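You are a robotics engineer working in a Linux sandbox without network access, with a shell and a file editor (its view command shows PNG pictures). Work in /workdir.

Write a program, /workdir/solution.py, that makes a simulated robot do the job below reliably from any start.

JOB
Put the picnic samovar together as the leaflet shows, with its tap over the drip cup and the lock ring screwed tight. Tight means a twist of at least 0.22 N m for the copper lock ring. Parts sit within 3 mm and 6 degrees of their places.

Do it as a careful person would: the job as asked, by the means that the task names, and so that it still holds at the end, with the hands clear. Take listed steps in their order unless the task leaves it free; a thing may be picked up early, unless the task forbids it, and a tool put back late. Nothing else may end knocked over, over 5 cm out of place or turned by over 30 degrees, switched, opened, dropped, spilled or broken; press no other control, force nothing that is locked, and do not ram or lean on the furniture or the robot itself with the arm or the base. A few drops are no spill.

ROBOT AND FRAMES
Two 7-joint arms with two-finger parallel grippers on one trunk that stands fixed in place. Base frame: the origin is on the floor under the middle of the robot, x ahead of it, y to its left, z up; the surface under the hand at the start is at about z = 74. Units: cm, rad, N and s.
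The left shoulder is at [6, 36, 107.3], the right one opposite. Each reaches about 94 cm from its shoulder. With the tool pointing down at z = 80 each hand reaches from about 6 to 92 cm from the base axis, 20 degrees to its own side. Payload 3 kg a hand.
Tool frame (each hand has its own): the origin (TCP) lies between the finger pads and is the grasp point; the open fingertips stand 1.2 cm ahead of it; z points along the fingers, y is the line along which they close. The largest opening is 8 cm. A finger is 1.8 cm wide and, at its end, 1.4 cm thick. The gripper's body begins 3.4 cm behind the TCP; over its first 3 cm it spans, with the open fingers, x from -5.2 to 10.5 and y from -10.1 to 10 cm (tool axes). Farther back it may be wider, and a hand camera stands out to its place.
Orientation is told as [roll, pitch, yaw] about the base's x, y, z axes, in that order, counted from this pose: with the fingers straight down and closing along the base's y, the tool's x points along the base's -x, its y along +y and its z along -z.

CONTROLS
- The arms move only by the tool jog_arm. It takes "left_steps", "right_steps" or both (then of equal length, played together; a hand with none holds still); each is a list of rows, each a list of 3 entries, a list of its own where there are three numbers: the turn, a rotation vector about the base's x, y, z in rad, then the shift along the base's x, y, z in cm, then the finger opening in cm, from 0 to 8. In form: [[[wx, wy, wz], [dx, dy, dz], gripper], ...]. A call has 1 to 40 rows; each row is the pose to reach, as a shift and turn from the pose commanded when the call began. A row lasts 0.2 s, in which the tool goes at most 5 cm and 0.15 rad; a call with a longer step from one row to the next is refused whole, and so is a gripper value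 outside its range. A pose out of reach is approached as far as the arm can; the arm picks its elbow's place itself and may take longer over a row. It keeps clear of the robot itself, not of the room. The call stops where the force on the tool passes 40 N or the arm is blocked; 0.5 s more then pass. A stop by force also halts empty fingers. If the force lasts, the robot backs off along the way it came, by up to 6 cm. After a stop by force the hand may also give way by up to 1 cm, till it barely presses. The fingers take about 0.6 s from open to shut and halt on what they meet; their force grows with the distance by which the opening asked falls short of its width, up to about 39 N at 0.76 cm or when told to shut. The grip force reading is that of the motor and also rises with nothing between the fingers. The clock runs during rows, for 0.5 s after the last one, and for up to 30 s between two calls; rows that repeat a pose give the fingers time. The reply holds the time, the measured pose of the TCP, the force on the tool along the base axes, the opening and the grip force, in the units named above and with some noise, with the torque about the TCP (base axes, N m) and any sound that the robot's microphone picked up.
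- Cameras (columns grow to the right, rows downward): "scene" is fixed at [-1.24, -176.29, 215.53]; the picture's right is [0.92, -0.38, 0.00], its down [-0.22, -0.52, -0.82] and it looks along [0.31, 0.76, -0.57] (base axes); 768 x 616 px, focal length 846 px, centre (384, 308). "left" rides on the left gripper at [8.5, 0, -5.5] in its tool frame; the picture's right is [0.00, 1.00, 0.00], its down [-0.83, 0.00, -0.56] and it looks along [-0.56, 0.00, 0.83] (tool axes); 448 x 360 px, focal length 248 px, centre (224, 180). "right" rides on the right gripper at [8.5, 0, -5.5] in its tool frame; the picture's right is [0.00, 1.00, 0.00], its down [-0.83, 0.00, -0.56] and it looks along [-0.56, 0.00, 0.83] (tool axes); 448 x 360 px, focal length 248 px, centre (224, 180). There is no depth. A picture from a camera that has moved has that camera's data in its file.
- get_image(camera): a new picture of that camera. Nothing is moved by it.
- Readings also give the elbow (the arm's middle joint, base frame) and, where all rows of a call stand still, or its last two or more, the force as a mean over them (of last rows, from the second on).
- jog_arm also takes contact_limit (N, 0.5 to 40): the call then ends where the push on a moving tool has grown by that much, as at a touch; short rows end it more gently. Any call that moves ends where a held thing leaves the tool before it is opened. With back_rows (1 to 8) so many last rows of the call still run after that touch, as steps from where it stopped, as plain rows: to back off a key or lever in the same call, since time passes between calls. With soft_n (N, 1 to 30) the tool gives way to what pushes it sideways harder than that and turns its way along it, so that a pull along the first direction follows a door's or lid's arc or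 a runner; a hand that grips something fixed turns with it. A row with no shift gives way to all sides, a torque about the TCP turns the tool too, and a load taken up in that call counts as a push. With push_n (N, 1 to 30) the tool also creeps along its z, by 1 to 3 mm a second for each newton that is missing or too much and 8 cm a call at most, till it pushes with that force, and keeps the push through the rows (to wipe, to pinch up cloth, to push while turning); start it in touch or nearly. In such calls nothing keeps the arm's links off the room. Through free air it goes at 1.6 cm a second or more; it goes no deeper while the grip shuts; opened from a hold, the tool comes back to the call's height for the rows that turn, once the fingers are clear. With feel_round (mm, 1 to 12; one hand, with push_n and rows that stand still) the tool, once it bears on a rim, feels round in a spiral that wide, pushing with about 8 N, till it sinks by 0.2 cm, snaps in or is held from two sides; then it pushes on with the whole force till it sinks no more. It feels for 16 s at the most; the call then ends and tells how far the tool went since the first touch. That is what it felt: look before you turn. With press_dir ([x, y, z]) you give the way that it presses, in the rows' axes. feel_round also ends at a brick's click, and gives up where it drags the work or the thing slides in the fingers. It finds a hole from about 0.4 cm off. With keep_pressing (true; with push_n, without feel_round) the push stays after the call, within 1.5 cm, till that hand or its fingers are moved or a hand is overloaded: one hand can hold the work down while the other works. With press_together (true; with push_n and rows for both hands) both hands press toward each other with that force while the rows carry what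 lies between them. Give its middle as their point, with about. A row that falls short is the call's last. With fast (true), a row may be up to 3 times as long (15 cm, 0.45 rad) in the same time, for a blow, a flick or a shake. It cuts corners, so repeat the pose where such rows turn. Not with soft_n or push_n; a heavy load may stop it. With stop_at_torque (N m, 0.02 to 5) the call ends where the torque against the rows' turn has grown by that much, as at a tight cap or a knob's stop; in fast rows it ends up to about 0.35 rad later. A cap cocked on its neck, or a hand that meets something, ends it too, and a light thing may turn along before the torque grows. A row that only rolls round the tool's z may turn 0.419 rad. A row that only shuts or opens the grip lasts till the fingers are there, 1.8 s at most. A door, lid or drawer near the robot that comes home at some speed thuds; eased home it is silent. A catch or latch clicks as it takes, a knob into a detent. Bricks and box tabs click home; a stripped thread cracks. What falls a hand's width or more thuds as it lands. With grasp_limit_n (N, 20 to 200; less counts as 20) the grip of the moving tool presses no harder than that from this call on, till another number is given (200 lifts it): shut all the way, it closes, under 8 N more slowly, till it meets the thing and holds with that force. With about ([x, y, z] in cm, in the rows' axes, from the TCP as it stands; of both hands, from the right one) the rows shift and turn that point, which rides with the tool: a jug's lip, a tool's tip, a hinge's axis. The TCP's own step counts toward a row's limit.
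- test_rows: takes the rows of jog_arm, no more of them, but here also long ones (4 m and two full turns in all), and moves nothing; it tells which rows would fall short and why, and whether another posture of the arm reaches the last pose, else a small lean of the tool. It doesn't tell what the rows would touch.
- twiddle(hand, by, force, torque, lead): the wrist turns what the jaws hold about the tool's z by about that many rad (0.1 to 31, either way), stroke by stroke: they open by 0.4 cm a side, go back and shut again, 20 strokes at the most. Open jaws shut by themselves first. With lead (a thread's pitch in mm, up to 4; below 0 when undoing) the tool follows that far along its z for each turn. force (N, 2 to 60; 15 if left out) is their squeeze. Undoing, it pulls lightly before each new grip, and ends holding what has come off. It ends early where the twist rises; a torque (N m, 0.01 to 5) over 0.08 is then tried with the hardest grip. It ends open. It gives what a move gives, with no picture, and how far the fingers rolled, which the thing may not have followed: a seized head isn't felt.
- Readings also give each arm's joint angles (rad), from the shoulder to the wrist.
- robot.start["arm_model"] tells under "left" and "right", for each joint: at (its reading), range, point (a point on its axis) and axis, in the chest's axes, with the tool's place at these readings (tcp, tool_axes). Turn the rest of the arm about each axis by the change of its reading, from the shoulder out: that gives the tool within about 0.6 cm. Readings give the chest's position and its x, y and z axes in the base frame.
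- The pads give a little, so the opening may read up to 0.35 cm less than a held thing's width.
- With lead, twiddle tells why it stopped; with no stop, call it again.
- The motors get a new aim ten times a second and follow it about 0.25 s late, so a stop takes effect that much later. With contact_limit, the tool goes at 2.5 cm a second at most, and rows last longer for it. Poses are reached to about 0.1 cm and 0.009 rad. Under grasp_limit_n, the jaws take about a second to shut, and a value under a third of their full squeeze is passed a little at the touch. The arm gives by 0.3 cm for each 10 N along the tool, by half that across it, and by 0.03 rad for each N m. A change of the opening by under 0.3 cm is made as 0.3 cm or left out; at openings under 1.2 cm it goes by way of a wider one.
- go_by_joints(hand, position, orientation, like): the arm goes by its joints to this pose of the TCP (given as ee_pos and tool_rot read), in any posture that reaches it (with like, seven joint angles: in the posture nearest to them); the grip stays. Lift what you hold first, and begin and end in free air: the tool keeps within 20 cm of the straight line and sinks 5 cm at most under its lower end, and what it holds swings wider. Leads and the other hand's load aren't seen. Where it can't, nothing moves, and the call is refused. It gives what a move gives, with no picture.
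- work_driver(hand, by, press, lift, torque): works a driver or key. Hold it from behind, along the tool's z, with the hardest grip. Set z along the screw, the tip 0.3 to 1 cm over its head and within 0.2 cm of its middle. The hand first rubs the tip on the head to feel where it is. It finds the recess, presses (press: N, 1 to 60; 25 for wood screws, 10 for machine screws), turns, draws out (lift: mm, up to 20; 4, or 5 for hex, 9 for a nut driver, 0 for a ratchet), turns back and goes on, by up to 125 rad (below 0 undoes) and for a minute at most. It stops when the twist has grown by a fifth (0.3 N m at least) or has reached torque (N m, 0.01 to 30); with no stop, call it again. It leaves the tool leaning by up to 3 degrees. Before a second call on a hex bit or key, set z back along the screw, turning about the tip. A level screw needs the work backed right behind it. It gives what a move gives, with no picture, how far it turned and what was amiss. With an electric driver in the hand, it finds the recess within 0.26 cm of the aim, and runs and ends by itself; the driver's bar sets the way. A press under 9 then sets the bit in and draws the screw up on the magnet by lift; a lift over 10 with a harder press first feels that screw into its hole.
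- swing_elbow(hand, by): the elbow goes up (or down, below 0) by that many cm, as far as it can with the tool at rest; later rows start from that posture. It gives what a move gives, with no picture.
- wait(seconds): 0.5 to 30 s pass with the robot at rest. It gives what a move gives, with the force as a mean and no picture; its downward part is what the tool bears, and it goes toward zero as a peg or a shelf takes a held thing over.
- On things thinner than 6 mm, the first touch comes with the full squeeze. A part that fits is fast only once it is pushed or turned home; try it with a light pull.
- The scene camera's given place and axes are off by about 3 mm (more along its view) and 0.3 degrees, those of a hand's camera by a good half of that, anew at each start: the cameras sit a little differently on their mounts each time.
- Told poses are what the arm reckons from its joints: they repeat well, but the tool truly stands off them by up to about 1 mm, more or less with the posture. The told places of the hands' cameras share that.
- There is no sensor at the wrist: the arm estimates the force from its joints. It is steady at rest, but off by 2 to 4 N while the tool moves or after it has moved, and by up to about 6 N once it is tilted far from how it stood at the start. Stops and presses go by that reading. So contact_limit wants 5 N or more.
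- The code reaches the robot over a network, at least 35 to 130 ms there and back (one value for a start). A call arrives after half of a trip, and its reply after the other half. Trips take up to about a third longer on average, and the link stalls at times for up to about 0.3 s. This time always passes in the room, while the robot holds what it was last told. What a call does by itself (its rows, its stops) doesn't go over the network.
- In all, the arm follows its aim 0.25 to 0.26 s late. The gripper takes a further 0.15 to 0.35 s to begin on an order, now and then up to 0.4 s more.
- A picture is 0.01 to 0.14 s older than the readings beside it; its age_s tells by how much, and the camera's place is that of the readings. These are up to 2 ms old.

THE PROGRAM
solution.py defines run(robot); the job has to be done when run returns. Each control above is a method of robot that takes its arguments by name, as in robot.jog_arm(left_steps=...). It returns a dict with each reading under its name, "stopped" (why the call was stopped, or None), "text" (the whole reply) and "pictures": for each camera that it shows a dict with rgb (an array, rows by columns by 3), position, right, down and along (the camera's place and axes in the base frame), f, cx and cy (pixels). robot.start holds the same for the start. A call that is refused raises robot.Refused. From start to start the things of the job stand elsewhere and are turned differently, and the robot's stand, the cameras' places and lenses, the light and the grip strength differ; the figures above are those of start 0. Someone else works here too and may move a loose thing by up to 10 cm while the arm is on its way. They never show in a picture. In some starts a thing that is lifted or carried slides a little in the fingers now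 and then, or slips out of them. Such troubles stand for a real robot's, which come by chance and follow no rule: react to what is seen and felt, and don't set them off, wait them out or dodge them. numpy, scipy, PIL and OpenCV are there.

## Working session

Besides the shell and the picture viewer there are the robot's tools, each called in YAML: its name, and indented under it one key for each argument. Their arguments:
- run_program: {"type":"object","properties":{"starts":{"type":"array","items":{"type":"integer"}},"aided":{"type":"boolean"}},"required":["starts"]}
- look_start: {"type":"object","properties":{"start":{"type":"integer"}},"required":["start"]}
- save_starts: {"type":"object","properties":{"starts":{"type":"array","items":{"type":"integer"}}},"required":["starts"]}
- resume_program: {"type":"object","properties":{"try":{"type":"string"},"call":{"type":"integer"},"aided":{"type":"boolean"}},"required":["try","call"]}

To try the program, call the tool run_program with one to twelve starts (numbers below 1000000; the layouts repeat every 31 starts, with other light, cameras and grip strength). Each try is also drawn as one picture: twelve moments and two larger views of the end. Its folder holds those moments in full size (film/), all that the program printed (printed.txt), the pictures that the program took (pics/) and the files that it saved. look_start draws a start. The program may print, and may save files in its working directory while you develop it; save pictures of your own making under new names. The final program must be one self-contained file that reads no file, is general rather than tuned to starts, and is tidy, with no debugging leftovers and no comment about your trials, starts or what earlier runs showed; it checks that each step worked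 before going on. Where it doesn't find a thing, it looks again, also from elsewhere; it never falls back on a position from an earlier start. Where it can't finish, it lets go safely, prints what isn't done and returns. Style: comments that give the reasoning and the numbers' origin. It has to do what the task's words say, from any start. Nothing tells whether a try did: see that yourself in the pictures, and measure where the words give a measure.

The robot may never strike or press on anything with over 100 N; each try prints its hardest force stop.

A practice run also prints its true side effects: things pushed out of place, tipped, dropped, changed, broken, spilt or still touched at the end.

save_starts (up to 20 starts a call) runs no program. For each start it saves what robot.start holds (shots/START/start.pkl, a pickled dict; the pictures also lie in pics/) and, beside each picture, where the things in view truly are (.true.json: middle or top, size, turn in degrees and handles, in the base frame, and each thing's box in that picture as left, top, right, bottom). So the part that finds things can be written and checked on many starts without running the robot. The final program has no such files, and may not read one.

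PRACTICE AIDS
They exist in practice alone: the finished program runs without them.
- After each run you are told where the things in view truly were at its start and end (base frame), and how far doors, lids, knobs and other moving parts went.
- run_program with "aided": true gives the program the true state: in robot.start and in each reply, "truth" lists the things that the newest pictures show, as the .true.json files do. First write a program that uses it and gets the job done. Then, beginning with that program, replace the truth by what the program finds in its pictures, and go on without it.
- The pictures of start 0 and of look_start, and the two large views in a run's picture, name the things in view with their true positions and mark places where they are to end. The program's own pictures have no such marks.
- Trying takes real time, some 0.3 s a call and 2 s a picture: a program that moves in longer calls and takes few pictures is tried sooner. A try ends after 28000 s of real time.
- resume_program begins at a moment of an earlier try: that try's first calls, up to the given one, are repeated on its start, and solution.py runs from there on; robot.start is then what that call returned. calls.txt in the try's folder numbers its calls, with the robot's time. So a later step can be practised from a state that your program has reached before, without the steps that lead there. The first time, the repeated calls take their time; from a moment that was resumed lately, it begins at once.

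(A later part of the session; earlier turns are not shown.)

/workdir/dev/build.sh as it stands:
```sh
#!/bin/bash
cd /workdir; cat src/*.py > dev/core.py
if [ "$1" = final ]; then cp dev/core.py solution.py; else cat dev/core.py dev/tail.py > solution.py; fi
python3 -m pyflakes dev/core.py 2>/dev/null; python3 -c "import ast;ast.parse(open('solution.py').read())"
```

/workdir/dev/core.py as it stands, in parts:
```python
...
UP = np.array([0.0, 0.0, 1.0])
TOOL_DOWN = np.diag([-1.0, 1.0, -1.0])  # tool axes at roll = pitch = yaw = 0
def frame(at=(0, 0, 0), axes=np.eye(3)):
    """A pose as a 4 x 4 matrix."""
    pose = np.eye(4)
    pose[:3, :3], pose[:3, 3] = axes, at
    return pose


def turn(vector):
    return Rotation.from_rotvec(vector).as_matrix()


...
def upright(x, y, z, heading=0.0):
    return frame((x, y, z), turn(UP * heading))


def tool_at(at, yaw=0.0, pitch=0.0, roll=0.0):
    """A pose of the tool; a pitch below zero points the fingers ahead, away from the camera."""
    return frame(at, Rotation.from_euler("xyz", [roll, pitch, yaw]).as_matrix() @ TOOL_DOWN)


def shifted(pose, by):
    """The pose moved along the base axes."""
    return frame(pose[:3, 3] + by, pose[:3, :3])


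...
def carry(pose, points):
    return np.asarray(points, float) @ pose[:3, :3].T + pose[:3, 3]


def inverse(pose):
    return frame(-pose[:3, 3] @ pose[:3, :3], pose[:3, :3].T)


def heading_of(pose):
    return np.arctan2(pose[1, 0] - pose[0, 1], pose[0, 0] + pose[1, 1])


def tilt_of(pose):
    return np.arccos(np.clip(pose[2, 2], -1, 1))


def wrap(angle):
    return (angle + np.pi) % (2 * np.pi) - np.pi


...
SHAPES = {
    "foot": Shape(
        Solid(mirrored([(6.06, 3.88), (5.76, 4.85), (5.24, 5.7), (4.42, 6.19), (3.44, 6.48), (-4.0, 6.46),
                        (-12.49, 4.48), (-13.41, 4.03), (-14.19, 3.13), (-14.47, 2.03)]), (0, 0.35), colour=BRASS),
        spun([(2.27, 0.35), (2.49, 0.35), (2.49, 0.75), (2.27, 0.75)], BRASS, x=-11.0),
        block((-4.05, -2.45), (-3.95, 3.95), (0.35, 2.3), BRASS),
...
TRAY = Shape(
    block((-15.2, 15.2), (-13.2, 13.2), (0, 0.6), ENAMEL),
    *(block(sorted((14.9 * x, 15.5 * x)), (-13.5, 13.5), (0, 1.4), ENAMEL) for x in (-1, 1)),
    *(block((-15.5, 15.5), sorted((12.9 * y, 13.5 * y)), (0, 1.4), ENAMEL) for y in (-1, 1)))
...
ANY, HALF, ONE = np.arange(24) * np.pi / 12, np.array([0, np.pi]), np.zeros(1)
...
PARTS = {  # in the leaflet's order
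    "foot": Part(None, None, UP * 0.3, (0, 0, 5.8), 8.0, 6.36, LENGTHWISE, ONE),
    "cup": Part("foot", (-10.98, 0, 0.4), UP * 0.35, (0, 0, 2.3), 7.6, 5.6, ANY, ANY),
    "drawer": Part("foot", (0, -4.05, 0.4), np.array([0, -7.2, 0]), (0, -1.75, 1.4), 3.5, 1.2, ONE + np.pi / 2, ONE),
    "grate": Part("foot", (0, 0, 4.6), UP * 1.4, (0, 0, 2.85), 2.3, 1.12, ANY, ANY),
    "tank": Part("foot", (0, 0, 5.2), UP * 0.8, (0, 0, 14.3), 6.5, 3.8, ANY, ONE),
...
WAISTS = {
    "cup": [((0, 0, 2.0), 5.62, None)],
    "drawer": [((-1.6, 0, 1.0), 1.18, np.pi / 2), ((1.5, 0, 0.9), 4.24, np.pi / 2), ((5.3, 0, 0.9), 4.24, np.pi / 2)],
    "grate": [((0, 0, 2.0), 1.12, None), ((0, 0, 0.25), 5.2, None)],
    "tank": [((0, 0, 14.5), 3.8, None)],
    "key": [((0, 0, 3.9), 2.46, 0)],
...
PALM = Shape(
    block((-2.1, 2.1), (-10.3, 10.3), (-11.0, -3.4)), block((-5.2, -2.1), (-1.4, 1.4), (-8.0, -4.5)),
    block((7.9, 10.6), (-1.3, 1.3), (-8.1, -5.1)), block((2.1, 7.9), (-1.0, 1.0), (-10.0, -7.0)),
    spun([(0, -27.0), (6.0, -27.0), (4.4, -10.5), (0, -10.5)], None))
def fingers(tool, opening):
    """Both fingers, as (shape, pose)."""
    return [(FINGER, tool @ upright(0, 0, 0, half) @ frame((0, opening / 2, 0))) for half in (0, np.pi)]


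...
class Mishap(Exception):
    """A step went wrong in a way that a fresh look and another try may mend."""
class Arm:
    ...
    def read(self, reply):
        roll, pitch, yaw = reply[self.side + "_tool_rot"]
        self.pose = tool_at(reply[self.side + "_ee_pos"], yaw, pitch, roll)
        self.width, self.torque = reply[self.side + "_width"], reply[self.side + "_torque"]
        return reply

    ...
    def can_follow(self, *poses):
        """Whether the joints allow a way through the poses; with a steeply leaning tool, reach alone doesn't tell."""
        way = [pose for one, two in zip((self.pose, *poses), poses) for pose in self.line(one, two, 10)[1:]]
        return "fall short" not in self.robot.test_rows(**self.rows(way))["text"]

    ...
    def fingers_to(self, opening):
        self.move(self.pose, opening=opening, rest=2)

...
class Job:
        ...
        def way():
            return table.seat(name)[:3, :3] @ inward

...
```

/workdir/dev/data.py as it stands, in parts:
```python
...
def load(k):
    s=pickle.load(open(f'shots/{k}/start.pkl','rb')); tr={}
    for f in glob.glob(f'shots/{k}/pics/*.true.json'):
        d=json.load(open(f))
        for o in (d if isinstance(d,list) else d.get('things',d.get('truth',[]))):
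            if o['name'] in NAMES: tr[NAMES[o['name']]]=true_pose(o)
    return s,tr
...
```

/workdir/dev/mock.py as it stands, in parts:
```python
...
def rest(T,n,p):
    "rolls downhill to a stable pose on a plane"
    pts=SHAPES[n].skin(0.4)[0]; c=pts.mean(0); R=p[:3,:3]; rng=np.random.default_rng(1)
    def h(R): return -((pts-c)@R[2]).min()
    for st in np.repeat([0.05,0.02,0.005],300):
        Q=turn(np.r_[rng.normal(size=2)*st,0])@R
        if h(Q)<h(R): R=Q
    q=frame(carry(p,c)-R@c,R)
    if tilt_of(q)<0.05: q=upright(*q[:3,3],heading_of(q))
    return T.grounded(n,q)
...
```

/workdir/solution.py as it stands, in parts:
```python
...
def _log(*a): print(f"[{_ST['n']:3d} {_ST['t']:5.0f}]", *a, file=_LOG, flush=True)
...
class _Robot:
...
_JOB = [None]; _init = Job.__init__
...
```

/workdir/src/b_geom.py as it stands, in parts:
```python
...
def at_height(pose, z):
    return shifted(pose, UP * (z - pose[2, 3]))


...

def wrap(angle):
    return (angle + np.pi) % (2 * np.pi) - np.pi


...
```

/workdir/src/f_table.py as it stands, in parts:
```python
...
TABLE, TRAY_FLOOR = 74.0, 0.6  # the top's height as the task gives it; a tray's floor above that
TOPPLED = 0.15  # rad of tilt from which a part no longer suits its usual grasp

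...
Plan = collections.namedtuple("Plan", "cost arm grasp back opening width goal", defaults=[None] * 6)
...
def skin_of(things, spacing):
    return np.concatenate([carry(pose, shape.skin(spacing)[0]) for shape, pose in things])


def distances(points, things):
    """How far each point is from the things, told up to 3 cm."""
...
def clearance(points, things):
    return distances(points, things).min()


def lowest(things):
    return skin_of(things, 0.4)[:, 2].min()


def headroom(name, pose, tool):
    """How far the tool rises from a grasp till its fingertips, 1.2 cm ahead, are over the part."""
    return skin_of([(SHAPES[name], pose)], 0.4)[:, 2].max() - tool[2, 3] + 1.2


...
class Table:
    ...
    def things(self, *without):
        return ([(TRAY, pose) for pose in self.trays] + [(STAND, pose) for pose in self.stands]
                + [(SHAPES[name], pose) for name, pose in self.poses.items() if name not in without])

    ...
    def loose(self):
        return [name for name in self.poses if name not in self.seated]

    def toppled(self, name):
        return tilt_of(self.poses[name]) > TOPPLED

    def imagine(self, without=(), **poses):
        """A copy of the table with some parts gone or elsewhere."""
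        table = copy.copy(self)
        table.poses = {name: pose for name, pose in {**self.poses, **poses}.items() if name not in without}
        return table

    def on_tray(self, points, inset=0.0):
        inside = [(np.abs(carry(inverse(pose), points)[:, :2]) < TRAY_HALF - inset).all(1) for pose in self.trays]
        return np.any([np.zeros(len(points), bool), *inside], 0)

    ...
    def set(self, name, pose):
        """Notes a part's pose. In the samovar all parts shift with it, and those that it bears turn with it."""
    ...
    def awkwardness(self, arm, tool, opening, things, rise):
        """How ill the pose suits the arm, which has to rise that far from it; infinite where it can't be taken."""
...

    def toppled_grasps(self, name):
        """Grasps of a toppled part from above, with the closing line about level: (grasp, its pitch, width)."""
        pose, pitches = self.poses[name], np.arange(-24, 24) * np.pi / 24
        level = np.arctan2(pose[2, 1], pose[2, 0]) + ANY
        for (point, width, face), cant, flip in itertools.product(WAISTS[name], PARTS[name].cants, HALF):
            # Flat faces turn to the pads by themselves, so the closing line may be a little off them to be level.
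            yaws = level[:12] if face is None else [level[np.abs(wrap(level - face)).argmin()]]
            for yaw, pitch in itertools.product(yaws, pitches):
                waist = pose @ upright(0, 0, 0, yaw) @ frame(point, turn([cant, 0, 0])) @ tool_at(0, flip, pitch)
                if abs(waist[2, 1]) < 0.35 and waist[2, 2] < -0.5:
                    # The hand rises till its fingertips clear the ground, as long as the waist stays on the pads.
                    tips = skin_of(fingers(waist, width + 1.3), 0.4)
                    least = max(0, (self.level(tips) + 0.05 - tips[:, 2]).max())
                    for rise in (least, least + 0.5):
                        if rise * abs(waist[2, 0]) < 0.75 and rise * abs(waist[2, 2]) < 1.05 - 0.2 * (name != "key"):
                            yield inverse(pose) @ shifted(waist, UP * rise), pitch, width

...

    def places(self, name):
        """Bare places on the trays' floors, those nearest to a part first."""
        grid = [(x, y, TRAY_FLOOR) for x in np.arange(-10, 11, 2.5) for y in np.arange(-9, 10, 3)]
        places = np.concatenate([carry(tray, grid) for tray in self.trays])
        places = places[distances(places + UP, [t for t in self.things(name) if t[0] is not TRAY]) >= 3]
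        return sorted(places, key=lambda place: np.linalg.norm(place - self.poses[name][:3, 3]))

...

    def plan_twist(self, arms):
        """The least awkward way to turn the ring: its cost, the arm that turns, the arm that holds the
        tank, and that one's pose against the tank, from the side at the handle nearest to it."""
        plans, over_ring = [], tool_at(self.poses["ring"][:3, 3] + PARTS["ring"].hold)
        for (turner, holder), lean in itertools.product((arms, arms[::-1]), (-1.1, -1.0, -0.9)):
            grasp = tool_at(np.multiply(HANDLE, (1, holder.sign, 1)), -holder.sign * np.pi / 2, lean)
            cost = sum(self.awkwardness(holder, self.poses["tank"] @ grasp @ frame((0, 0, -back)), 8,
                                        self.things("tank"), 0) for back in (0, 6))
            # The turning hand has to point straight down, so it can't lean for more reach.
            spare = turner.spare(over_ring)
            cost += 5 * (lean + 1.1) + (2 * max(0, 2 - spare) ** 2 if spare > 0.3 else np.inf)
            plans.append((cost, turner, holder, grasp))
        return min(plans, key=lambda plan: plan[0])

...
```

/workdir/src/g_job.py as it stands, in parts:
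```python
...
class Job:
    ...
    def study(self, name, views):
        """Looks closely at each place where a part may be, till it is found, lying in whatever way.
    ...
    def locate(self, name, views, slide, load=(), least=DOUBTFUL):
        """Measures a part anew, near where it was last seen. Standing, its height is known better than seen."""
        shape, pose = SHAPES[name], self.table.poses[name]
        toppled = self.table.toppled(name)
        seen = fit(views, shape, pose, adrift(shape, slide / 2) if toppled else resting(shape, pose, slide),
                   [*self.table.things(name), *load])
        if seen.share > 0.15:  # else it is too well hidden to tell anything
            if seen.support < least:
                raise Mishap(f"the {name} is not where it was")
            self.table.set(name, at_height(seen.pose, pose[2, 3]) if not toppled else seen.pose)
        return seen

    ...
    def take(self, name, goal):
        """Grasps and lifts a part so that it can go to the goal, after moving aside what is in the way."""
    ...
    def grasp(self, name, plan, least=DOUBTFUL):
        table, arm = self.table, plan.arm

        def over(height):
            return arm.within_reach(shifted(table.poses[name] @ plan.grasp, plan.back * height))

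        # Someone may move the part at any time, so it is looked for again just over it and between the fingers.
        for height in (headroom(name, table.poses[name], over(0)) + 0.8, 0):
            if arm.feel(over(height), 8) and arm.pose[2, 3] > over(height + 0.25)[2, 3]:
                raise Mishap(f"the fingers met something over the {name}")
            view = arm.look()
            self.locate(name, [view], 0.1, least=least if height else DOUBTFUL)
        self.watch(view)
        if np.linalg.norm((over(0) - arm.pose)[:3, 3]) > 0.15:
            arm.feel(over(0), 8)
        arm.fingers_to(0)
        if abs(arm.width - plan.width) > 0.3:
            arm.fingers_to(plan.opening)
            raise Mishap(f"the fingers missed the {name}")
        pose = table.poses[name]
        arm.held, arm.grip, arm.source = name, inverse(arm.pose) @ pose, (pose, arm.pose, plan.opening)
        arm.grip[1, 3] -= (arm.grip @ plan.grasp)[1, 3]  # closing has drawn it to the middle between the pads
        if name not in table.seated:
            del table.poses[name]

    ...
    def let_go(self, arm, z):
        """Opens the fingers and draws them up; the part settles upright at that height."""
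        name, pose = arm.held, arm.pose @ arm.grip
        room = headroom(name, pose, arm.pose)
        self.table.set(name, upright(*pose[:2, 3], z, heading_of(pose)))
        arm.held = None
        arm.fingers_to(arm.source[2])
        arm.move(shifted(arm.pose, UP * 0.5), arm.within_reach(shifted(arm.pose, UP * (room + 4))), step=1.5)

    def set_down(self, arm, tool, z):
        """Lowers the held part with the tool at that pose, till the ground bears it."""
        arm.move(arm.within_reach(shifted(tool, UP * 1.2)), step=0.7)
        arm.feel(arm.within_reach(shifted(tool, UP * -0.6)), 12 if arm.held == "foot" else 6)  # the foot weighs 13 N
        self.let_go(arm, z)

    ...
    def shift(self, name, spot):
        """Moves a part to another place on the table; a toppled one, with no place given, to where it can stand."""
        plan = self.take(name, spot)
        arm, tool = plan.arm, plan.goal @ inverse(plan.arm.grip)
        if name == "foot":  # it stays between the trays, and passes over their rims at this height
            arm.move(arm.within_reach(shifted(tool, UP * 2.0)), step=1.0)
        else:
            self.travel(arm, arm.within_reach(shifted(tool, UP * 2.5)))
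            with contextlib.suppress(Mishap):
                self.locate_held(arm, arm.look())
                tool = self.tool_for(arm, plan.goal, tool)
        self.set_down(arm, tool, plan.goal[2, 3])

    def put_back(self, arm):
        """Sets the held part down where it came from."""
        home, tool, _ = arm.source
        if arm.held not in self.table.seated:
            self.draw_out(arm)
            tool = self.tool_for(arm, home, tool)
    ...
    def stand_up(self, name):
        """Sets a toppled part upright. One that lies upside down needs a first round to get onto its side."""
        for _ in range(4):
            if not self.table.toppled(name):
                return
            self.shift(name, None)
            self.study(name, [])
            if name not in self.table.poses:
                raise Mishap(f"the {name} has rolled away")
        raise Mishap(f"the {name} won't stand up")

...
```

```bash
cd /workdir; (timeout 560 python dev/mock.py "[0,2,3,4,5,6]" "dict(key=1.57)" > dev/m1.txt 2>&1 &) ; timeout 560 python dev/mock.py "[7,8,9,10,11,12]" "dict(key=1.57)" > dev/m2.txt 2>&1; sleep 20; cat dev/m1.txt dev/m2.txt | grep -v "set down\|trying again" | cut -c1-200
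```

```text
   DROP key [66.27 21.47 75.09] tilt 1.36
neither hand can take the key where it lies; giving up
0 {'key': 1.57} NOT DONE neither hand can take the key where it lies 207 calls 17 s
   DROP key [68.84  9.9  75.06] tilt 1.73
neither hand can take the key where it lies; giving up
2 {'key': 1.57} NOT DONE neither hand can take the key where it lies 215 calls 20 s
   DROP key [63.23  8.26 75.06] tilt 1.73
   grasp toppled key left cost 10 w 2.46 [-2.92  0.55 -0.03] -> [-0.52 -1.14  0.44] end tilt 0.00
3 {'key': 1.57} done 284 calls 20 s
   DROP key [66.23 12.16 75.06] tilt 1.73
   grasp toppled key right cost 12 w 2.46 [ 3.06  0.55 -0.03] -> [-0.46 -1.14  0.44] end tilt 0.00
4 {'key': 1.57} done 282 calls 26 s
   DROP key [59.09  6.79 75.06] tilt 1.73
   grasp toppled key left cost 9 w 2.46 [ 0.74  0.55 -0.03] -> [-0.44 -1.14  0.44] end tilt 0.00
5 {'key': 1.57} done 261 calls 19 s
   DROP key [68.14  8.31 75.06] tilt 1.73
neither hand can take the key where it lies; giving up
6 {'key': 1.57} NOT DONE neither hand can take the key where it lies 213 calls 16 s
   DROP key [64.17 26.24 75.65] tilt 1.73
neither hand can take the key where it lies; giving up
7 {'key': 1.57} NOT DONE neither hand can take the key where it lies 197 calls 15 s
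   DROP key [68.54 22.7  75.06] tilt 1.73
neither hand can take the key where it lies; giving up
8 {'key': 1.57} NOT DONE neither hand can take the key where it lies 207 calls 15 s
   DROP key [61.29  7.35 75.05] tilt 1.73
   grasp toppled key left cost 13 w 2.46 [1.31 0.55 0.03] -> [ 0.04 -1.14 -0.44] end tilt 0.00
9 {'key': 1.57} done 285 calls 21 s
   DROP key [59.87 19.62 75.06] tilt 1.73
   grasp toppled key left cost 8 w 2.46 [-1.35  0.55 -0.03] -> [-0.28 -1.14  0.44] end tilt 0.00
10 {'key': 1.57} done 278 calls 82 s
   DROP key [69.99 22.44 75.09] tilt 1.36
neither hand can take the key where it lies; giving up
11 {'key': 1.57} NOT DONE neither hand can take the key where it lies 206 calls 22 s
   DROP key [65.21 12.38 75.09] tilt 1.36
neither hand can take the key where it lies; giving up
12 {'key': 1.57} NOT DONE neither hand can take the key where it lies 212 calls 19 s
```

```bash
cd /workdir; python - <<'E'
p='src/f_table.py'; s=open(p).read()
a=s.index("    def toppled_grasps(self, name):"); b=s.index("    def places(self, name):")
new='''    def over_ground(self, tool, opening):
        """How far the hand has to rise for its fingertips to clear the ground."""
        tips = skin_of(fingers(tool, opening), 0.4)
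        return max(0, (self.level(tips) + 0.05 - tips[:, 2]).max())

    def waist_grasps(self, name):
        """Firm grasps of a toppled part from above, with the closing line about level: (grasp, width)."""
        pose, pitches = self.poses[name], np.arange(-24, 24) * np.pi / 24
        level = np.arctan2(pose[2, 1], pose[2, 0]) + ANY
        for (point, width, face), cant, flip in itertools.product(WAISTS[name], PARTS[name].cants, HALF):
            # Flat faces turn to the pads by themselves, so the closing line may be a little off them to be level.
            yaws = level[:12] if face is None else [level[np.abs(wrap(level - face)).argmin()]]
            for yaw, pitch in itertools.product(yaws, pitches):
                waist = pose @ upright(0, 0, 0, yaw) @ frame(point, turn([cant, 0, 0])) @ tool_at(0, flip, pitch)
                if abs(waist[2, 1]) < 0.35 and lean_of(waist) < 1.05:
                    least = self.over_ground(waist, width + 1.3)
                    for rise in (least, least + 0.5):  # as long as the waist stays on the pads
                        if rise * abs(waist[2, 0]) < 0.75 and rise * abs(waist[2, 2]) < 1.05 - 0.2 * (name != "key"):
                            yield inverse(pose) @ shifted(waist, UP * rise), width

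    def rough_grasps(self, name):
        """Pinches round a toppled part's middle at any yaw, in which it may turn: (grasp, width)."""
        pose = self.poses[name]
        points = skin_of([(SHAPES[name], pose)], 0.3)
        for yaw, lean in itertools.product(ANY, (0, -0.3, 0.3, -0.6, 0.6)):
            tool = tool_at(points.mean(0), yaw, lean)
            tool = shifted(tool, UP * self.over_ground(tool, 4))
            x, y, z = carry(inverse(tool), points).T
            between = y[(np.abs(x) < 1.0) & (z < 1.2)]
            if len(between) and np.ptp(between) < 7:
                yield inverse(pose) @ tool @ frame((0, between.min() + np.ptp(between) / 2, 0)), np.ptp(between)

    def toppled_ways(self, name, goal):
        """Grasps of a toppled part with the poses in which to put it: (cost, grasp, width, poses).

        To set it upright, the hand leans one way at the pick and the other way after. It can swing by about
        1.5 rad, and a part that needs more is let go as near upright as can be."""
        pose = self.poses[name]
        if goal is not None and tilt_of(goal) > TOPPLED:
            yield from ((10, grasp, width, [goal]) for grasp, width in self.rough_grasps(name))
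        for grasp, width in self.waist_grasps(name):
            if goal is not None:
                spins = PARTS[name].alike if tilt_of(goal) < TOPPLED else ONE
                if (lean := lean_of(goal @ grasp)) < 1.4:
                    yield 4 * lean ** 2, grasp, width, [goal @ upright(0, 0, 0, spin) for spin in spins]
                continue
            for lean in (np.arctan2(grasp[2, 0], -grasp[2, 2]), -0.3, -0.45, -0.6, -0.8, 0.7, 0.85, 1.0, 1.15):
                tool = tool_at(0, 0, lean)
                end = tool @ inverse(grasp)
                floor = lowest([(SHAPES[name], end), *fingers(tool, width)])
                if (abs(lean) < 1.4 and tilt_of(end) < max(0.1, tilt_of(pose) - 0.9)
                        and lowest([(PALM, tool)]) > floor + 0.6):
                    end = upright(0, 0, -floor, heading_of(pose @ grasp @ frame(axes=TOOL_DOWN))) @ end
                    yield 20 * tilt_of(end) + 4 * lean ** 2, grasp, width, Spots(self, name, end)

    def toppled_plans(self, name, goal, arms):
        """Those ways of moving a toppled part that the arms can go, the less steep ones first."""
        pose = self.poses[name]
        ways = sorted(((toll + 4 * lean_of(pose @ grasp) ** 2, grasp, width, ends)
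                       for toll, grasp, width, ends in self.toppled_ways(name, goal)), key=lambda way: way[0])
        for (toll, grasp, width, ends), arm in itertools.product(ways, arms):
            tool, opening = pose @ grasp, min(width + 1.3, 8)
            back, room = tool[:3, 2] / tool[2, 2], headroom(name, pose, tool)
            cost = toll + self.awkwardness(arm, tool, opening, self.things(), 2)
            over = [shifted(tool, back * room * share) for share in (0.3, 0.6, 1)]
            if cost == np.inf or any(self.awkwardness(arm, o, opening, self.things(), 0) == np.inf for o in over):
                continue
            rated = ((self.awkwardness(arm, end @ grasp, opening, self.things(name), 5), end) for end in ends)
            for put, end in itertools.islice((entry for entry in rated if entry[0] < 30), 3):
                if arm.can_follow(over[-1], tool, *(shifted(p, UP * 5) for p in (tool, end @ grasp)), end @ grasp):
                    yield Plan(cost + put, arm, grasp, back, opening, width, end)
                    break

'''
print(s[a:b].count("\n"))
E
grep -n "set_downs\|places(\|roomy(" src/*.py
```

```text
59
src/d_sight.py:300:def stray_places(views, shape, level, others):
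src/f_table.py:268:                ends = self.set_downs(name, grasp, lean, floor, arm.angles(tool)[0])
src/f_table.py:277:    def set_downs(self, name, grasp, lean, floor, yaw):
src/f_table.py:279:        options = itertools.product(self.places(name)[:30], np.arange(-5, 7) * np.pi / 6)
src/f_table.py:284:            if self.roomy(name, pose):
src/f_table.py:287:    def places(self, name):
src/f_table.py:294:    def roomy(self, name, pose):
src/f_table.py:309:                spots = (frame(place, self.poses[other][:3, :3]) for place in self.places(other))
src/f_table.py:310:                for spot in itertools.islice((spot for spot in spots if self.roomy(other, spot)), 40):
src/g_job.py:144:        guesses += [frame(at - shape.middle) for at in stray_places(views, shape, table.level, table.things())[:3]]
src/g_job.py:151:                strays = stray_places(close, shape, table.level, table.things())
```

```bash
cd /workdir; python - <<'E'
p='src/f_table.py'; s=open(p).read()
a=s.index("    def toppled_grasps(self, name):"); b=s.index("    def plan_twist(self, arms):")
new='''    def over_ground(self, tool, opening):
        """How far the hand has to rise for its fingertips to clear the ground."""
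        tips = skin_of(fingers(tool, opening), 0.4)
        return max(0, (self.level(tips) + 0.05 - tips[:, 2]).max())

    def waist_grasps(self, name):
        """Firm grasps of a toppled part from above, with the closing line about level: (grasp, width)."""
        pose, pitches = self.poses[name], np.arange(-24, 24) * np.pi / 24
        level = np.arctan2(pose[2, 1], pose[2, 0]) + ANY
        for (point, width, face), cant, flip in itertools.product(WAISTS[name], PARTS[name].cants, HALF):
            # Flat faces turn to the pads by themselves, so the closing line may be a little off them to be level.
            yaws = level[:12] if face is None else [level[np.abs(wrap(level - face)).argmin()]]
            for yaw, pitch in itertools.product(yaws, pitches):
                waist = pose @ upright(0, 0, 0, yaw) @ frame(point, turn([cant, 0, 0])) @ tool_at(0, flip, pitch)
                if abs(waist[2, 1]) < 0.35 and lean_of(waist) < 1.05:
                    least = self.over_ground(waist, width + 1.3)
                    for rise in (least, least + 0.5):  # as long as the waist stays on the pads
                        if rise * abs(waist[2, 0]) < 0.75 and rise * abs(waist[2, 2]) < 1.05 - 0.2 * (name != "key"):
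                            yield inverse(pose) @ shifted(waist, UP * rise), width

    def rough_grasps(self, name):
        """Pinches round a toppled part's middle at any yaw, in which it may turn: (grasp, width)."""
        pose = self.poses[name]
        points = skin_of([(SHAPES[name], pose)], 0.3)
        for yaw, lean in itertools.product(ANY, (0, -0.3, 0.3, -0.6, 0.6)):
            tool = tool_at(points.mean(0), yaw, lean)
            tool = shifted(tool, UP * self.over_ground(tool, 4))
            x, y, z = carry(inverse(tool), points).T
            between = y[(np.abs(x) < 1.0) & (z < 1.2)]
            if len(between) and np.ptp(between) < 7:
                yield inverse(pose) @ tool @ frame((0, between.min() + np.ptp(between) / 2, 0)), np.ptp(between)

    def toppled_ways(self, name, goal):
        """Grasps of a toppled part, and the pose that it is to get: (cost, grasp, width, pose).

        To set it upright, the hand leans one way at the pick and the other way after. It can swing by about
        1.5 rad, and a part that needs more is let go as near upright as can be."""
        pose = self.poses[name]
        if goal is not None and tilt_of(goal) > TOPPLED:
            yield from ((10, grasp, width, goal) for grasp, width in self.rough_grasps(name))
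        for grasp, width in self.waist_grasps(name):
            if goal is not None:
                if (lean := lean_of(goal @ grasp)) < 1.4:
                    yield 4 * lean ** 2, grasp, width, goal
                continue
            for lean in (np.arctan2(grasp[2, 0], -grasp[2, 2]), -0.3, -0.45, -0.6, -0.8, 0.7, 0.85, 1.0, 1.15):
                tool = tool_at(0, heading_of(pose @ grasp @ tool_at(0)), lean)
                end = tool @ inverse(grasp)
                floor = lowest([(SHAPES[name], end), *fingers(tool, width)])
                if (abs(lean) < 1.4 and tilt_of(end) < max(0.1, tilt_of(pose) - 0.9)
                        and lowest([(PALM, tool)]) > floor + 0.6):
                    yield 20 * tilt_of(end) + 4 * lean ** 2, grasp, width, shifted(end, -UP * floor)

    def toppled_plans(self, name, goal, arms):
        """Those ways of moving a toppled part that the arms can go, the ones with less lean first."""
        pose = self.poses[name]
        ways = sorted(((toll + 4 * lean_of(pose @ grasp) ** 2, grasp, width, end)
                       for toll, grasp, width, end in self.toppled_ways(name, goal)), key=lambda way: way[0])
        for (toll, grasp, width, end), arm in itertools.product(ways, arms):
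            tool, opening = pose @ grasp, min(width + 1.3, 8)
            back, room = tool[:3, 2] / tool[2, 2], headroom(name, pose, tool)
            cost = toll + self.awkwardness(arm, tool, opening, self.things(), 2)
            over = [shifted(tool, back * room * share) for share in (0.3, 0.6, 1)]
            if cost == np.inf or any(self.awkwardness(arm, o, opening, self.things(), 0) == np.inf for o in over):
                continue
            if not arm.can_follow(over[-1], tool):
                continue
            spins = PARTS[name].alike if tilt_of(end) < TOPPLED else ONE
            ends = self.spots(name, end, SWINGS) if goal is None else [end @ upright(0, 0, 0, spin) for spin in spins]
            rated = ((self.awkwardness(arm, end @ grasp, opening, self.things(name), 5), end) for end in ends)
            for put, end in itertools.islice((entry for entry in rated if entry[0] < 30), 3):
                if arm.can_follow(over[-1], tool, *(shifted(p, UP * 5) for p in (tool, end @ grasp)), end @ grasp):
                    yield Plan(cost + put, arm, grasp, back, opening, width, end)
                    break

    def spots(self, name, pose, swings=ONE):
        """Poses on the trays with room for the fingers round a part, those first that ask the least way and turn.

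        pose: how it is to lie, on a ground at z = 0. swings: the turns that it may be given."""
        shape, others = SHAPES[name], [thing for thing in self.things(name) if thing[0] is not TRAY]
        grid = [(x, y, TRAY_FLOOR) for x in np.arange(-10, 11, 2.5) for y in np.arange(-9, 10, 3)]
        places = np.concatenate([carry(tray, grid) for tray in self.trays])
        options = itertools.product(places[distances(places + UP, others) >= 3], swings)
        pose = shifted(pose, carry(pose, shape.middle) * [-1, -1, 0])
        for place, swing in sorted(options, key=lambda option: np.linalg.norm(option[0] - self.poses[name][:3, 3])
                                   + 5 * abs(option[1])):
            spot = upright(*place, swing) @ pose
            points = skin_of([(shape, spot)], 0.7)
            if self.on_tray(points[points[:, 2] < TABLE + 2.5], 1.5).all() and clearance(points, others) > 1.8:
                yield spot

    def as_it_lies(self, name):
        """A part's pose, on a ground at z = 0."""
        return shifted(self.poses[name], -UP * lowest([(SHAPES[name], self.poses[name])]))

    def aside(self, name, goal, arms):
        """The part to move first, and a spot for it, so that the hands can get at this one: itself or another."""
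        if self.toppled(name):
            spots = itertools.islice(self.spots(name, self.as_it_lies(name), SWINGS[::2]), 0, 400, 5)
            handy = (spot for spot in spots if any(self.imagine(**{name: spot}).toppled_plans(name, goal, arms)))
            for spot in itertools.islice(handy, 5):
                if self.plan(name, spot, arms).arm:
                    return name, spot
        # The key needs its stand; of the others, the large ones are left standing where that will do.
        gone = {other for other in self.loose() if other not in (name, "key") and not self.toppled(other)}
        if self.imagine(gone).plan(name, goal, arms).arm:
            for other in sorted(gone, key=lambda other: -SHAPES[other].radius):
                if self.imagine(gone - {other}).plan(name, goal, arms).arm:
                    gone.remove(other)
            for other in sorted(gone, key=lambda other: SHAPES[other].radius):
                for spot in itertools.islice(self.spots(other, self.as_it_lies(other)), 40):
                    if (self.plan(other, spot, arms).arm
                            and self.imagine(gone - {other}, **{other: spot}).plan(name, goal, arms).arm):
                        return other, spot
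        raise Mishap(f"neither hand can take the {name} where it lies")

'''
s=s[:a]+new+s[b:]
s=s.replace('''TOPPLED = 0.15  #''','''SWINGS = np.arange(-6, 6) * np.pi / 6
TOPPLED = 0.15  #''')
open(p,'w').write(s)
p='src/b_geom.py'; s=open(p).read()
s=s.replace('''def wrap(angle):''','''def lean_of(tool):
    return np.pi - tilt_of(tool)


def wrap(angle):''')
open(p,'w').write(s)
p='src/g_job.py'; s=open(p).read()
s=s.replace('''        if abs(arm.width - plan.width) > 0.3:
            arm.fingers_to(plan.opening)''','''        # A toppled part may turn between the pads, and get narrower with that.
        if not (0.3 if table.toppled(name) else plan.width - 0.3) < arm.width < plan.width + 0.3:
            arm.fingers_to(plan.opening)''')
s=s.replace('''        """Opens the fingers and draws them up; the part settles upright at that height."""
        name, pose = arm.held, arm.pose @ arm.grip
        room = headroom(name, pose, arm.pose)
        self.table.set(name, upright(*pose[:2, 3], z, heading_of(pose)))''','''        """Opens the fingers and draws them up; the part settles at that height, and upright if it nearly is."""
        name, pose = arm.held, arm.pose @ arm.grip
        room = headroom(name, pose, arm.pose)
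        self.table.set(name, upright(*pose[:2, 3], z, heading_of(pose)) if tilt_of(pose) < 0.4 else at_height(pose, z))''')
s=s.replace('''        plan = self.take(name, spot)
        arm, tool = plan.arm, plan.goal @ inverse(plan.arm.grip)''','''        toppled = self.table.toppled(name)
        plan = self.take(name, spot)
        arm, tool = plan.arm, plan.goal @ inverse(plan.arm.grip)''')
s=s.replace('''        self.set_down(arm, tool, plan.goal[2, 3])

    def put_back''','''        self.set_down(arm, tool, plan.goal[2, 3])
        if toppled:
            self.study(name, [])
            if name not in self.table.poses:
                raise Mishap(f"the {name} has rolled away")

    def put_back''')
s=s.replace('''            self.shift(name, None)
            self.study(name, [])
            if name not in self.table.poses:
                raise Mishap(f"the {name} has rolled away")
        raise''','''            self.shift(name, None)
        raise''')
open(p,'w').write(s)
p='dev/mock.py'; s=open(p).read()
s=s.replace("np.repeat([0.05,0.02,0.005],300)","np.repeat([0.3 if n=='key' else 0.05,0.05,0.02,0.005],300)")
open(p,'w').write(s)
E
sh dev/build.sh
cat > dev/mm.sh <<'E'
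#!/bin/bash
# mm.sh "drops" : mock on 12 layouts
cd /workdir
timeout 570 python dev/mock.py "${2:-[0,2,3,4,5,6]}" "$1" > dev/m1.txt 2>&1 &
timeout 570 python dev/mock.py "${3:-[7,8,9,10,11,12]}" "$1" > dev/m2.txt 2>&1; wait
cat dev/m1.txt dev/m2.txt | grep -v "set down foot\|trying again" | cut -c1-160
E
sh dev/mm.sh "dict(key=1.57)"
```

```text
   DROP key [65.87 21.37 75.66] tilt 1.73
   grasp toppled key left cost 11 w 2.46 [ 1.48  0.55 -0.03] -> [-0.66 -1.14  0.44] end tilt 0.00
0 {'key': 1.57} done 286 calls 23 s
   DROP key [68.88  9.81 75.06] tilt 1.73
   grasp toppled key left cost 15 w 5.216333605765854 [-1.31 -0.3   0.  ] -> [-1.31 -0.3   0.  ] end tilt 1.73
   set down key tilt 1.73 -> 1.73
   grasp toppled key left cost 10 w 2.46 [ 0.19  0.55 -0.03] -> [-0.63 -1.14  0.44] end tilt 0.00
2 {'key': 1.57} done 302 calls 27 s
   DROP key [63.3   8.1  75.06] tilt 1.73
   grasp toppled key left cost 10 w 2.46 [-2.6   0.55  0.03] -> [ 0.3  -1.14 -0.44] end tilt 0.00
3 {'key': 1.57} done 284 calls 21 s
   DROP key [66.22 12.26 75.06] tilt 1.73
   grasp toppled key right cost 13 w 2.46 [ 3.09  0.55 -0.03] -> [-0.46 -1.14  0.44] end tilt 0.00
4 {'key': 1.57} done 282 calls 26 s
   DROP key [59.12  6.77 75.06] tilt 1.73
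   grasp toppled key left cost 10 w 2.46 [ 0.75  0.55 -0.03] -> [-0.44 -1.14  0.44] end tilt 0.00
5 {'key': 1.57} done 261 calls 20 s
   DROP key [68.3   8.3  75.06] tilt 1.73
   grasp toppled key left cost 9 w 2.46 [1.32 0.5  0.03] -> [1.32 0.5  0.03] end tilt 1.73
   set down key tilt 1.73 -> 1.73
   grasp toppled key left cost 11 w 2.46 [-1.85  0.55 -0.03] -> [-0.16 -1.14  0.44] end tilt 0.00
6 {'key': 1.57} done 295 calls 21 s
   DROP key [64.34 26.03 75.66] tilt 1.73
   grasp toppled key left cost 11 w 2.46 [0.91 0.55 0.03] -> [ 0.45 -1.14 -0.44] end tilt 0.00
7 {'key': 1.57} done 281 calls 19 s
   DROP key [68.43 22.61 75.06] tilt 1.73
   grasp toppled key left cost 4 w 2.46 [-1.06 -0.11 -0.03] -> [-1.06 -0.11 -0.03] end tilt 1.73
   set down key tilt 1.73 -> 1.73
   grasp toppled key left cost 10 w 2.46 [-1.09  0.55 -0.03] -> [-0.33 -1.14  0.44] end tilt 0.00
8 {'key': 1.57} done 301 calls 20 s
   DROP key [61.14  7.43 75.06] tilt 1.73
   grasp toppled key left cost 14 w 2.46 [1.25 0.55 0.03] -> [ 0.22 -1.14 -0.44] end tilt 0.00
9 {'key': 1.57} done 284 calls 21 s
   DROP key [59.88 19.62 75.06] tilt 1.73
   grasp toppled key left cost 8 w 2.46 [-1.35  0.55 -0.03] -> [-0.28 -1.14  0.44] end tilt 0.00
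10 {'key': 1.57} done 278 calls 83 s
   DROP key [69.68 22.31 75.66] tilt 1.73
   grasp toppled key left cost 6 w 2.46 [-0.86  0.03  0.03] -> [-0.86  0.03  0.03] end tilt 1.73
   set down key tilt 1.73 -> 1.73
   grasp toppled key left cost 17 w 2.46 [-0.84  0.55  0.03] -> [ 0.3  -1.14 -0.44] end tilt 0.00
11 {'key': 1.57} done 304 calls 27 s
   DROP key [65.19 12.33 75.66] tilt 1.73
   grasp toppled key left cost 17 w 5.118449113597151 [-1.57  0.    0.  ] -> [-1.57  0.    0.  ] end tilt 1.73
   set down key tilt 1.73 -> 1.73
   grasp toppled key left cost 11 w 2.46 [0.46 0.55 0.03] -> [ 0.27 -1.14 -0.44] end tilt 0.00
12 {'key': 1.57} done 302 calls 25 s
```

```bash
cd /workdir; sh dev/mm.sh "dict(lid=1.3,ring=1.57,crown=1.5,pot=1.5,cover=2.0)" "[0,2,3]" "[7,8,9]" | cut -c1-140
```

```text
   DROP lid [ 68.43 -34.29  74.6 ] tilt 0.0
   DROP ring [74.45 23.87 77.37] tilt 1.57
the ring is not where it was; giving up
0 {'lid': 1.3, 'ring': 1.57, 'crown': 1.5, 'pot': 1.5, 'cover': 2.0} NOT DONE the ring is not where it was 352 calls 39 s
   DROP lid [ 84.11 -34.62  74.6 ] tilt 0.0
   DROP ring [65.01 25.95 77.37] tilt 1.57
   grasp toppled ring left cost 19 w 5.55 [ 0.05 -0.52 -0.  ] -> [0.05 0.7  0.  ] end tilt 0.35
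   set down ring tilt 0.35 -> 0.0
   DROP crown [ 68.   -27.42  76.86] tilt 1.32
   grasp toppled crown right cost 8 w 5.76 [ 0.16 -0.67 -0.  ] -> [0.16 0.65 0.  ] end tilt 0.00
   set down crown tilt 0.0 -> 0.0
   DROP pot [ 78.53 -31.53  76.33] tilt 0.98
   grasp toppled pot right cost 11 w 7.36 [-0.92  0.69  0.28] -> [-1.02 -0.26  0.  ] end tilt 0.00
   set down pot tilt 0.0 -> 0.0
   DROP cover [ 64.43 -27.93  76.88] tilt 2.29
   grasp toppled cover right cost 30 w 4.45 [ 1.65 -0.46  0.22] -> [ 1.7   0.85 -0.  ] end tilt 0.98
   set down cover tilt 0.98 -> 0.0
2 {'lid': 1.3, 'ring': 1.57, 'crown': 1.5, 'pot': 1.5, 'cover': 2.0} done 517 calls 65 s
   DROP lid [ 83.4  -35.65  74.6 ] tilt 0.0
   DROP ring [66.35 22.57 77.36] tilt 1.57
   grasp toppled ring left cost 17 w 5.55 [-1.56  0.79 -0.  ] -> [-1.56 -0.45 -0.  ] end tilt 0.34
   set down ring tilt 0.34 -> 0.0
   DROP crown [ 79.53 -36.31  76.86] tilt 1.32
   grasp toppled crown right cost 11 w 5.76 [-1.62  0.8  -0.  ] -> [-1.62 -0.52 -0.  ] end tilt 0.00
   set down crown tilt 0.0 -> 0.0
   DROP pot [ 65.47 -24.7   76.33] tilt 0.98
   grasp toppled pot right cost 7 w 4.43 [-1.4   0.72 -0.  ] -> [-1.4  -0.26 -0.  ] end tilt 0.00
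   set down pot tilt 0.0 -> 0.0
   DROP cover [ 63.02 -28.73  76.9 ] tilt 2.3
   grasp toppled cover right cost 31 w 4.45 [-1.25  0.86  0.  ] -> [-1.25 -0.45  0.  ] end tilt 0.99
   set down cover tilt 0.99 -> 0.0
3 {'lid': 1.3, 'ring': 1.57, 'crown': 1.5, 'pot': 1.5, 'cover': 2.0} done 519 calls 34 s
   DROP lid [ 72.92 -30.88  74.6 ] tilt 0.0
   DROP ring [66.1  32.36 77.37] tilt 1.57
the ring is not where it was; giving up
7 {'lid': 1.3, 'ring': 1.57, 'crown': 1.5, 'pot': 1.5, 'cover': 2.0} NOT DONE the ring is not where it was 347 calls 27 s
   DROP lid [ 72.02 -25.44  74.6 ] tilt 0.0
   DROP ring [67.99 37.48 77.36] tilt 1.57
the ring is not where it was; giving up
8 {'lid': 1.3, 'ring': 1.57, 'crown': 1.5, 'pot': 1.5, 'cover': 2.0} NOT DONE the ring is not where it was 347 calls 29 s
   DROP lid [ 65.45 -34.47  74.6 ] tilt 0.0
   DROP ring [65.84 26.34 77.37] tilt 1.57
   grasp toppled ring left cost 19 w 5.55 [ 0.3  -0.52 -0.  ] -> [0.3 0.7 0. ] end tilt 0.35
   set down ring tilt 0.35 -> 0.0
   DROP crown [ 71.34 -34.98  76.86] tilt 1.32
   grasp toppled crown right cost 12 w 5.76 [ 1.39 -0.51  0.29] -> [1.46 0.79 0.  ] end tilt 0.00
   set down crown tilt 0.0 -> 0.0
   DROP pot [ 67.94 -15.72  75.72] tilt 0.98
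   grasp toppled pot right cost 7 w 4.43 [ 0.85 -0.34  0.23] -> [-0.19 -0.34  0.23] end tilt 0.98
   set down pot tilt 0.98 -> 0.98
   grasp toppled pot right cost 21 w 4.43 [ 2.95  0.34 -0.23] -> [ 2.99  1.31 -0.  ] end tilt 0.00
   set down pot tilt 0.0 -> 0.0
   DROP cover [ 67.89 -39.44  76.88] tilt 2.29
   grasp toppled cover right cost 29 w 4.45 [ 1.46 -0.46  0.  ] -> [ 1.46  0.85 -0.  ] end tilt 0.98
   set down cover tilt 0.98 -> 0.0
9 {'lid': 1.3, 'ring': 1.57, 'crown': 1.5, 'pot': 1.5, 'cover': 2.0} done 534 calls 54 s
```

```bash
cd /workdir; cat > dev/drop.py <<'E'


# ======== forced drops (development only): the fingers open part way through a carry
_CONFIG = @CONFIG@
_DROP = {}
_get = _Robot.__getattr__
def _dropping(s, k):
    f = _get(s, k)
    if k != "jog_arm": return f
    def call(**kw):
        h = "left" if "left_steps" in kw else "right"; arm = _JOB[0].arms[h == "right"]; rows = kw[h + "_steps"]
        if arm.held not in _DROP or len(kw) > 1 or arm.opening > 0: return f(**kw)
        if _ST.get("src") is not arm.source: _ST["src"], _ST["went"] = arm.source, 0
        prev = np.zeros(3)
        for i, row in enumerate(rows):
            _ST["went"] += np.linalg.norm(row[1] - prev); prev = np.array(row[1])
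            if _ST["went"] > _DROP[arm.held] and i < len(rows) - 1:
                rows = rows[:i + 2] + [rows[i + 1]] * 2; w = min(arm.width + 1.5, 8)
                r = f(**{h + "_steps": [[a, b, w if j >= i else c] for j, (a, b, c) in enumerate(rows)][:40]})
                _log("FORCED DROP", arm.held, round(_ST["went"]), "z", round((arm.pose @ arm.grip)[2, 3] + rows[-1][1][2], 1)); print("forced drop", arm.held)
                del _DROP[arm.held]; arm.opening = w
                return {**r, "stopped": "the held thing left the tool"}
        return f(**kw)
    return call
_Robot.__getattr__ = _dropping
_run2 = run
def run(robot):
    key = min(_CONFIG, key=lambda k: np.linalg.norm(np.subtract(k, robot.start["left_ee_pos"] + robot.start["right_ee_pos"])))
    _DROP.update(_CONFIG[key]); _log("DROPS", _DROP); _run2(robot)
E
cat > dev/mkdrop.py <<'E'
"mkdrop.py '{start: [parts]}' seed : appends the drop harness to solution.py"
import sys,pickle,numpy as np
cfg=eval(sys.argv[1]); rng=np.random.default_rng(int(sys.argv[2])); out={}
for k,parts in cfg.items():
    s=pickle.load(open(f'shots/{k}/start.pkl','rb')); key=tuple(list(s['left_ee_pos'])+list(s['right_ee_pos']))
    assert key not in out
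    out[tuple(float(x) for x in key)]={p:round(float(rng.uniform(4,22)),1) for p in parts.split()} if isinstance(parts,str) else parts
open('solution.py','a').write(open('dev/drop.py').read().replace('@CONFIG@',repr(out)))
E
python - <<'E'
import pickle
for k in (0,1,31,32):
    s=pickle.load(open(f'/workdir/shots/{k}/start.pkl','rb')); print(k,type(s['left_ee_pos']),s['left_ee_pos'],s['right_ee_pos'])
E
```

```text
0 <class 'list'> [59.41, 24.41, 99.82] [58.35, -21.33, 103.07]
1 <class 'list'> [56.16, 19.54, 100.0] [56.35, -24.63, 104.91]
31 <class 'list'> [52.98, 24.7, 108.88] [62.39, -26.19, 100.18]
32 <class 'list'> [53.65, 14.67, 105.78] [34.25, -67.04, 101.42]
```

```bash
cd /workdir; sh dev/build.sh; python dev/mkdrop.py "{**{k:'' for k in (0,2,3,4)}, **{k:'cup grate key ring pot' for k in (6,9,11,14)}, **{k:'drawer tank lid crown cover' for k in (7,10,13,15)}}" 1; tail -32 solution.py | head -5 | cut -c1-300
```

```text
    try: _run(_Robot(robot))
    except Exception: traceback.print_exc(file=_LOG); print(traceback.format_exc()[-600:])
    _log("END", round(time.time() - _T0), "s real"); pickle.dump(_SHOTS, open("shots.pkl", "wb")); print("calls", _ST["n"], "time", _ST["t"], "pictures", len(_SHOTS))
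```

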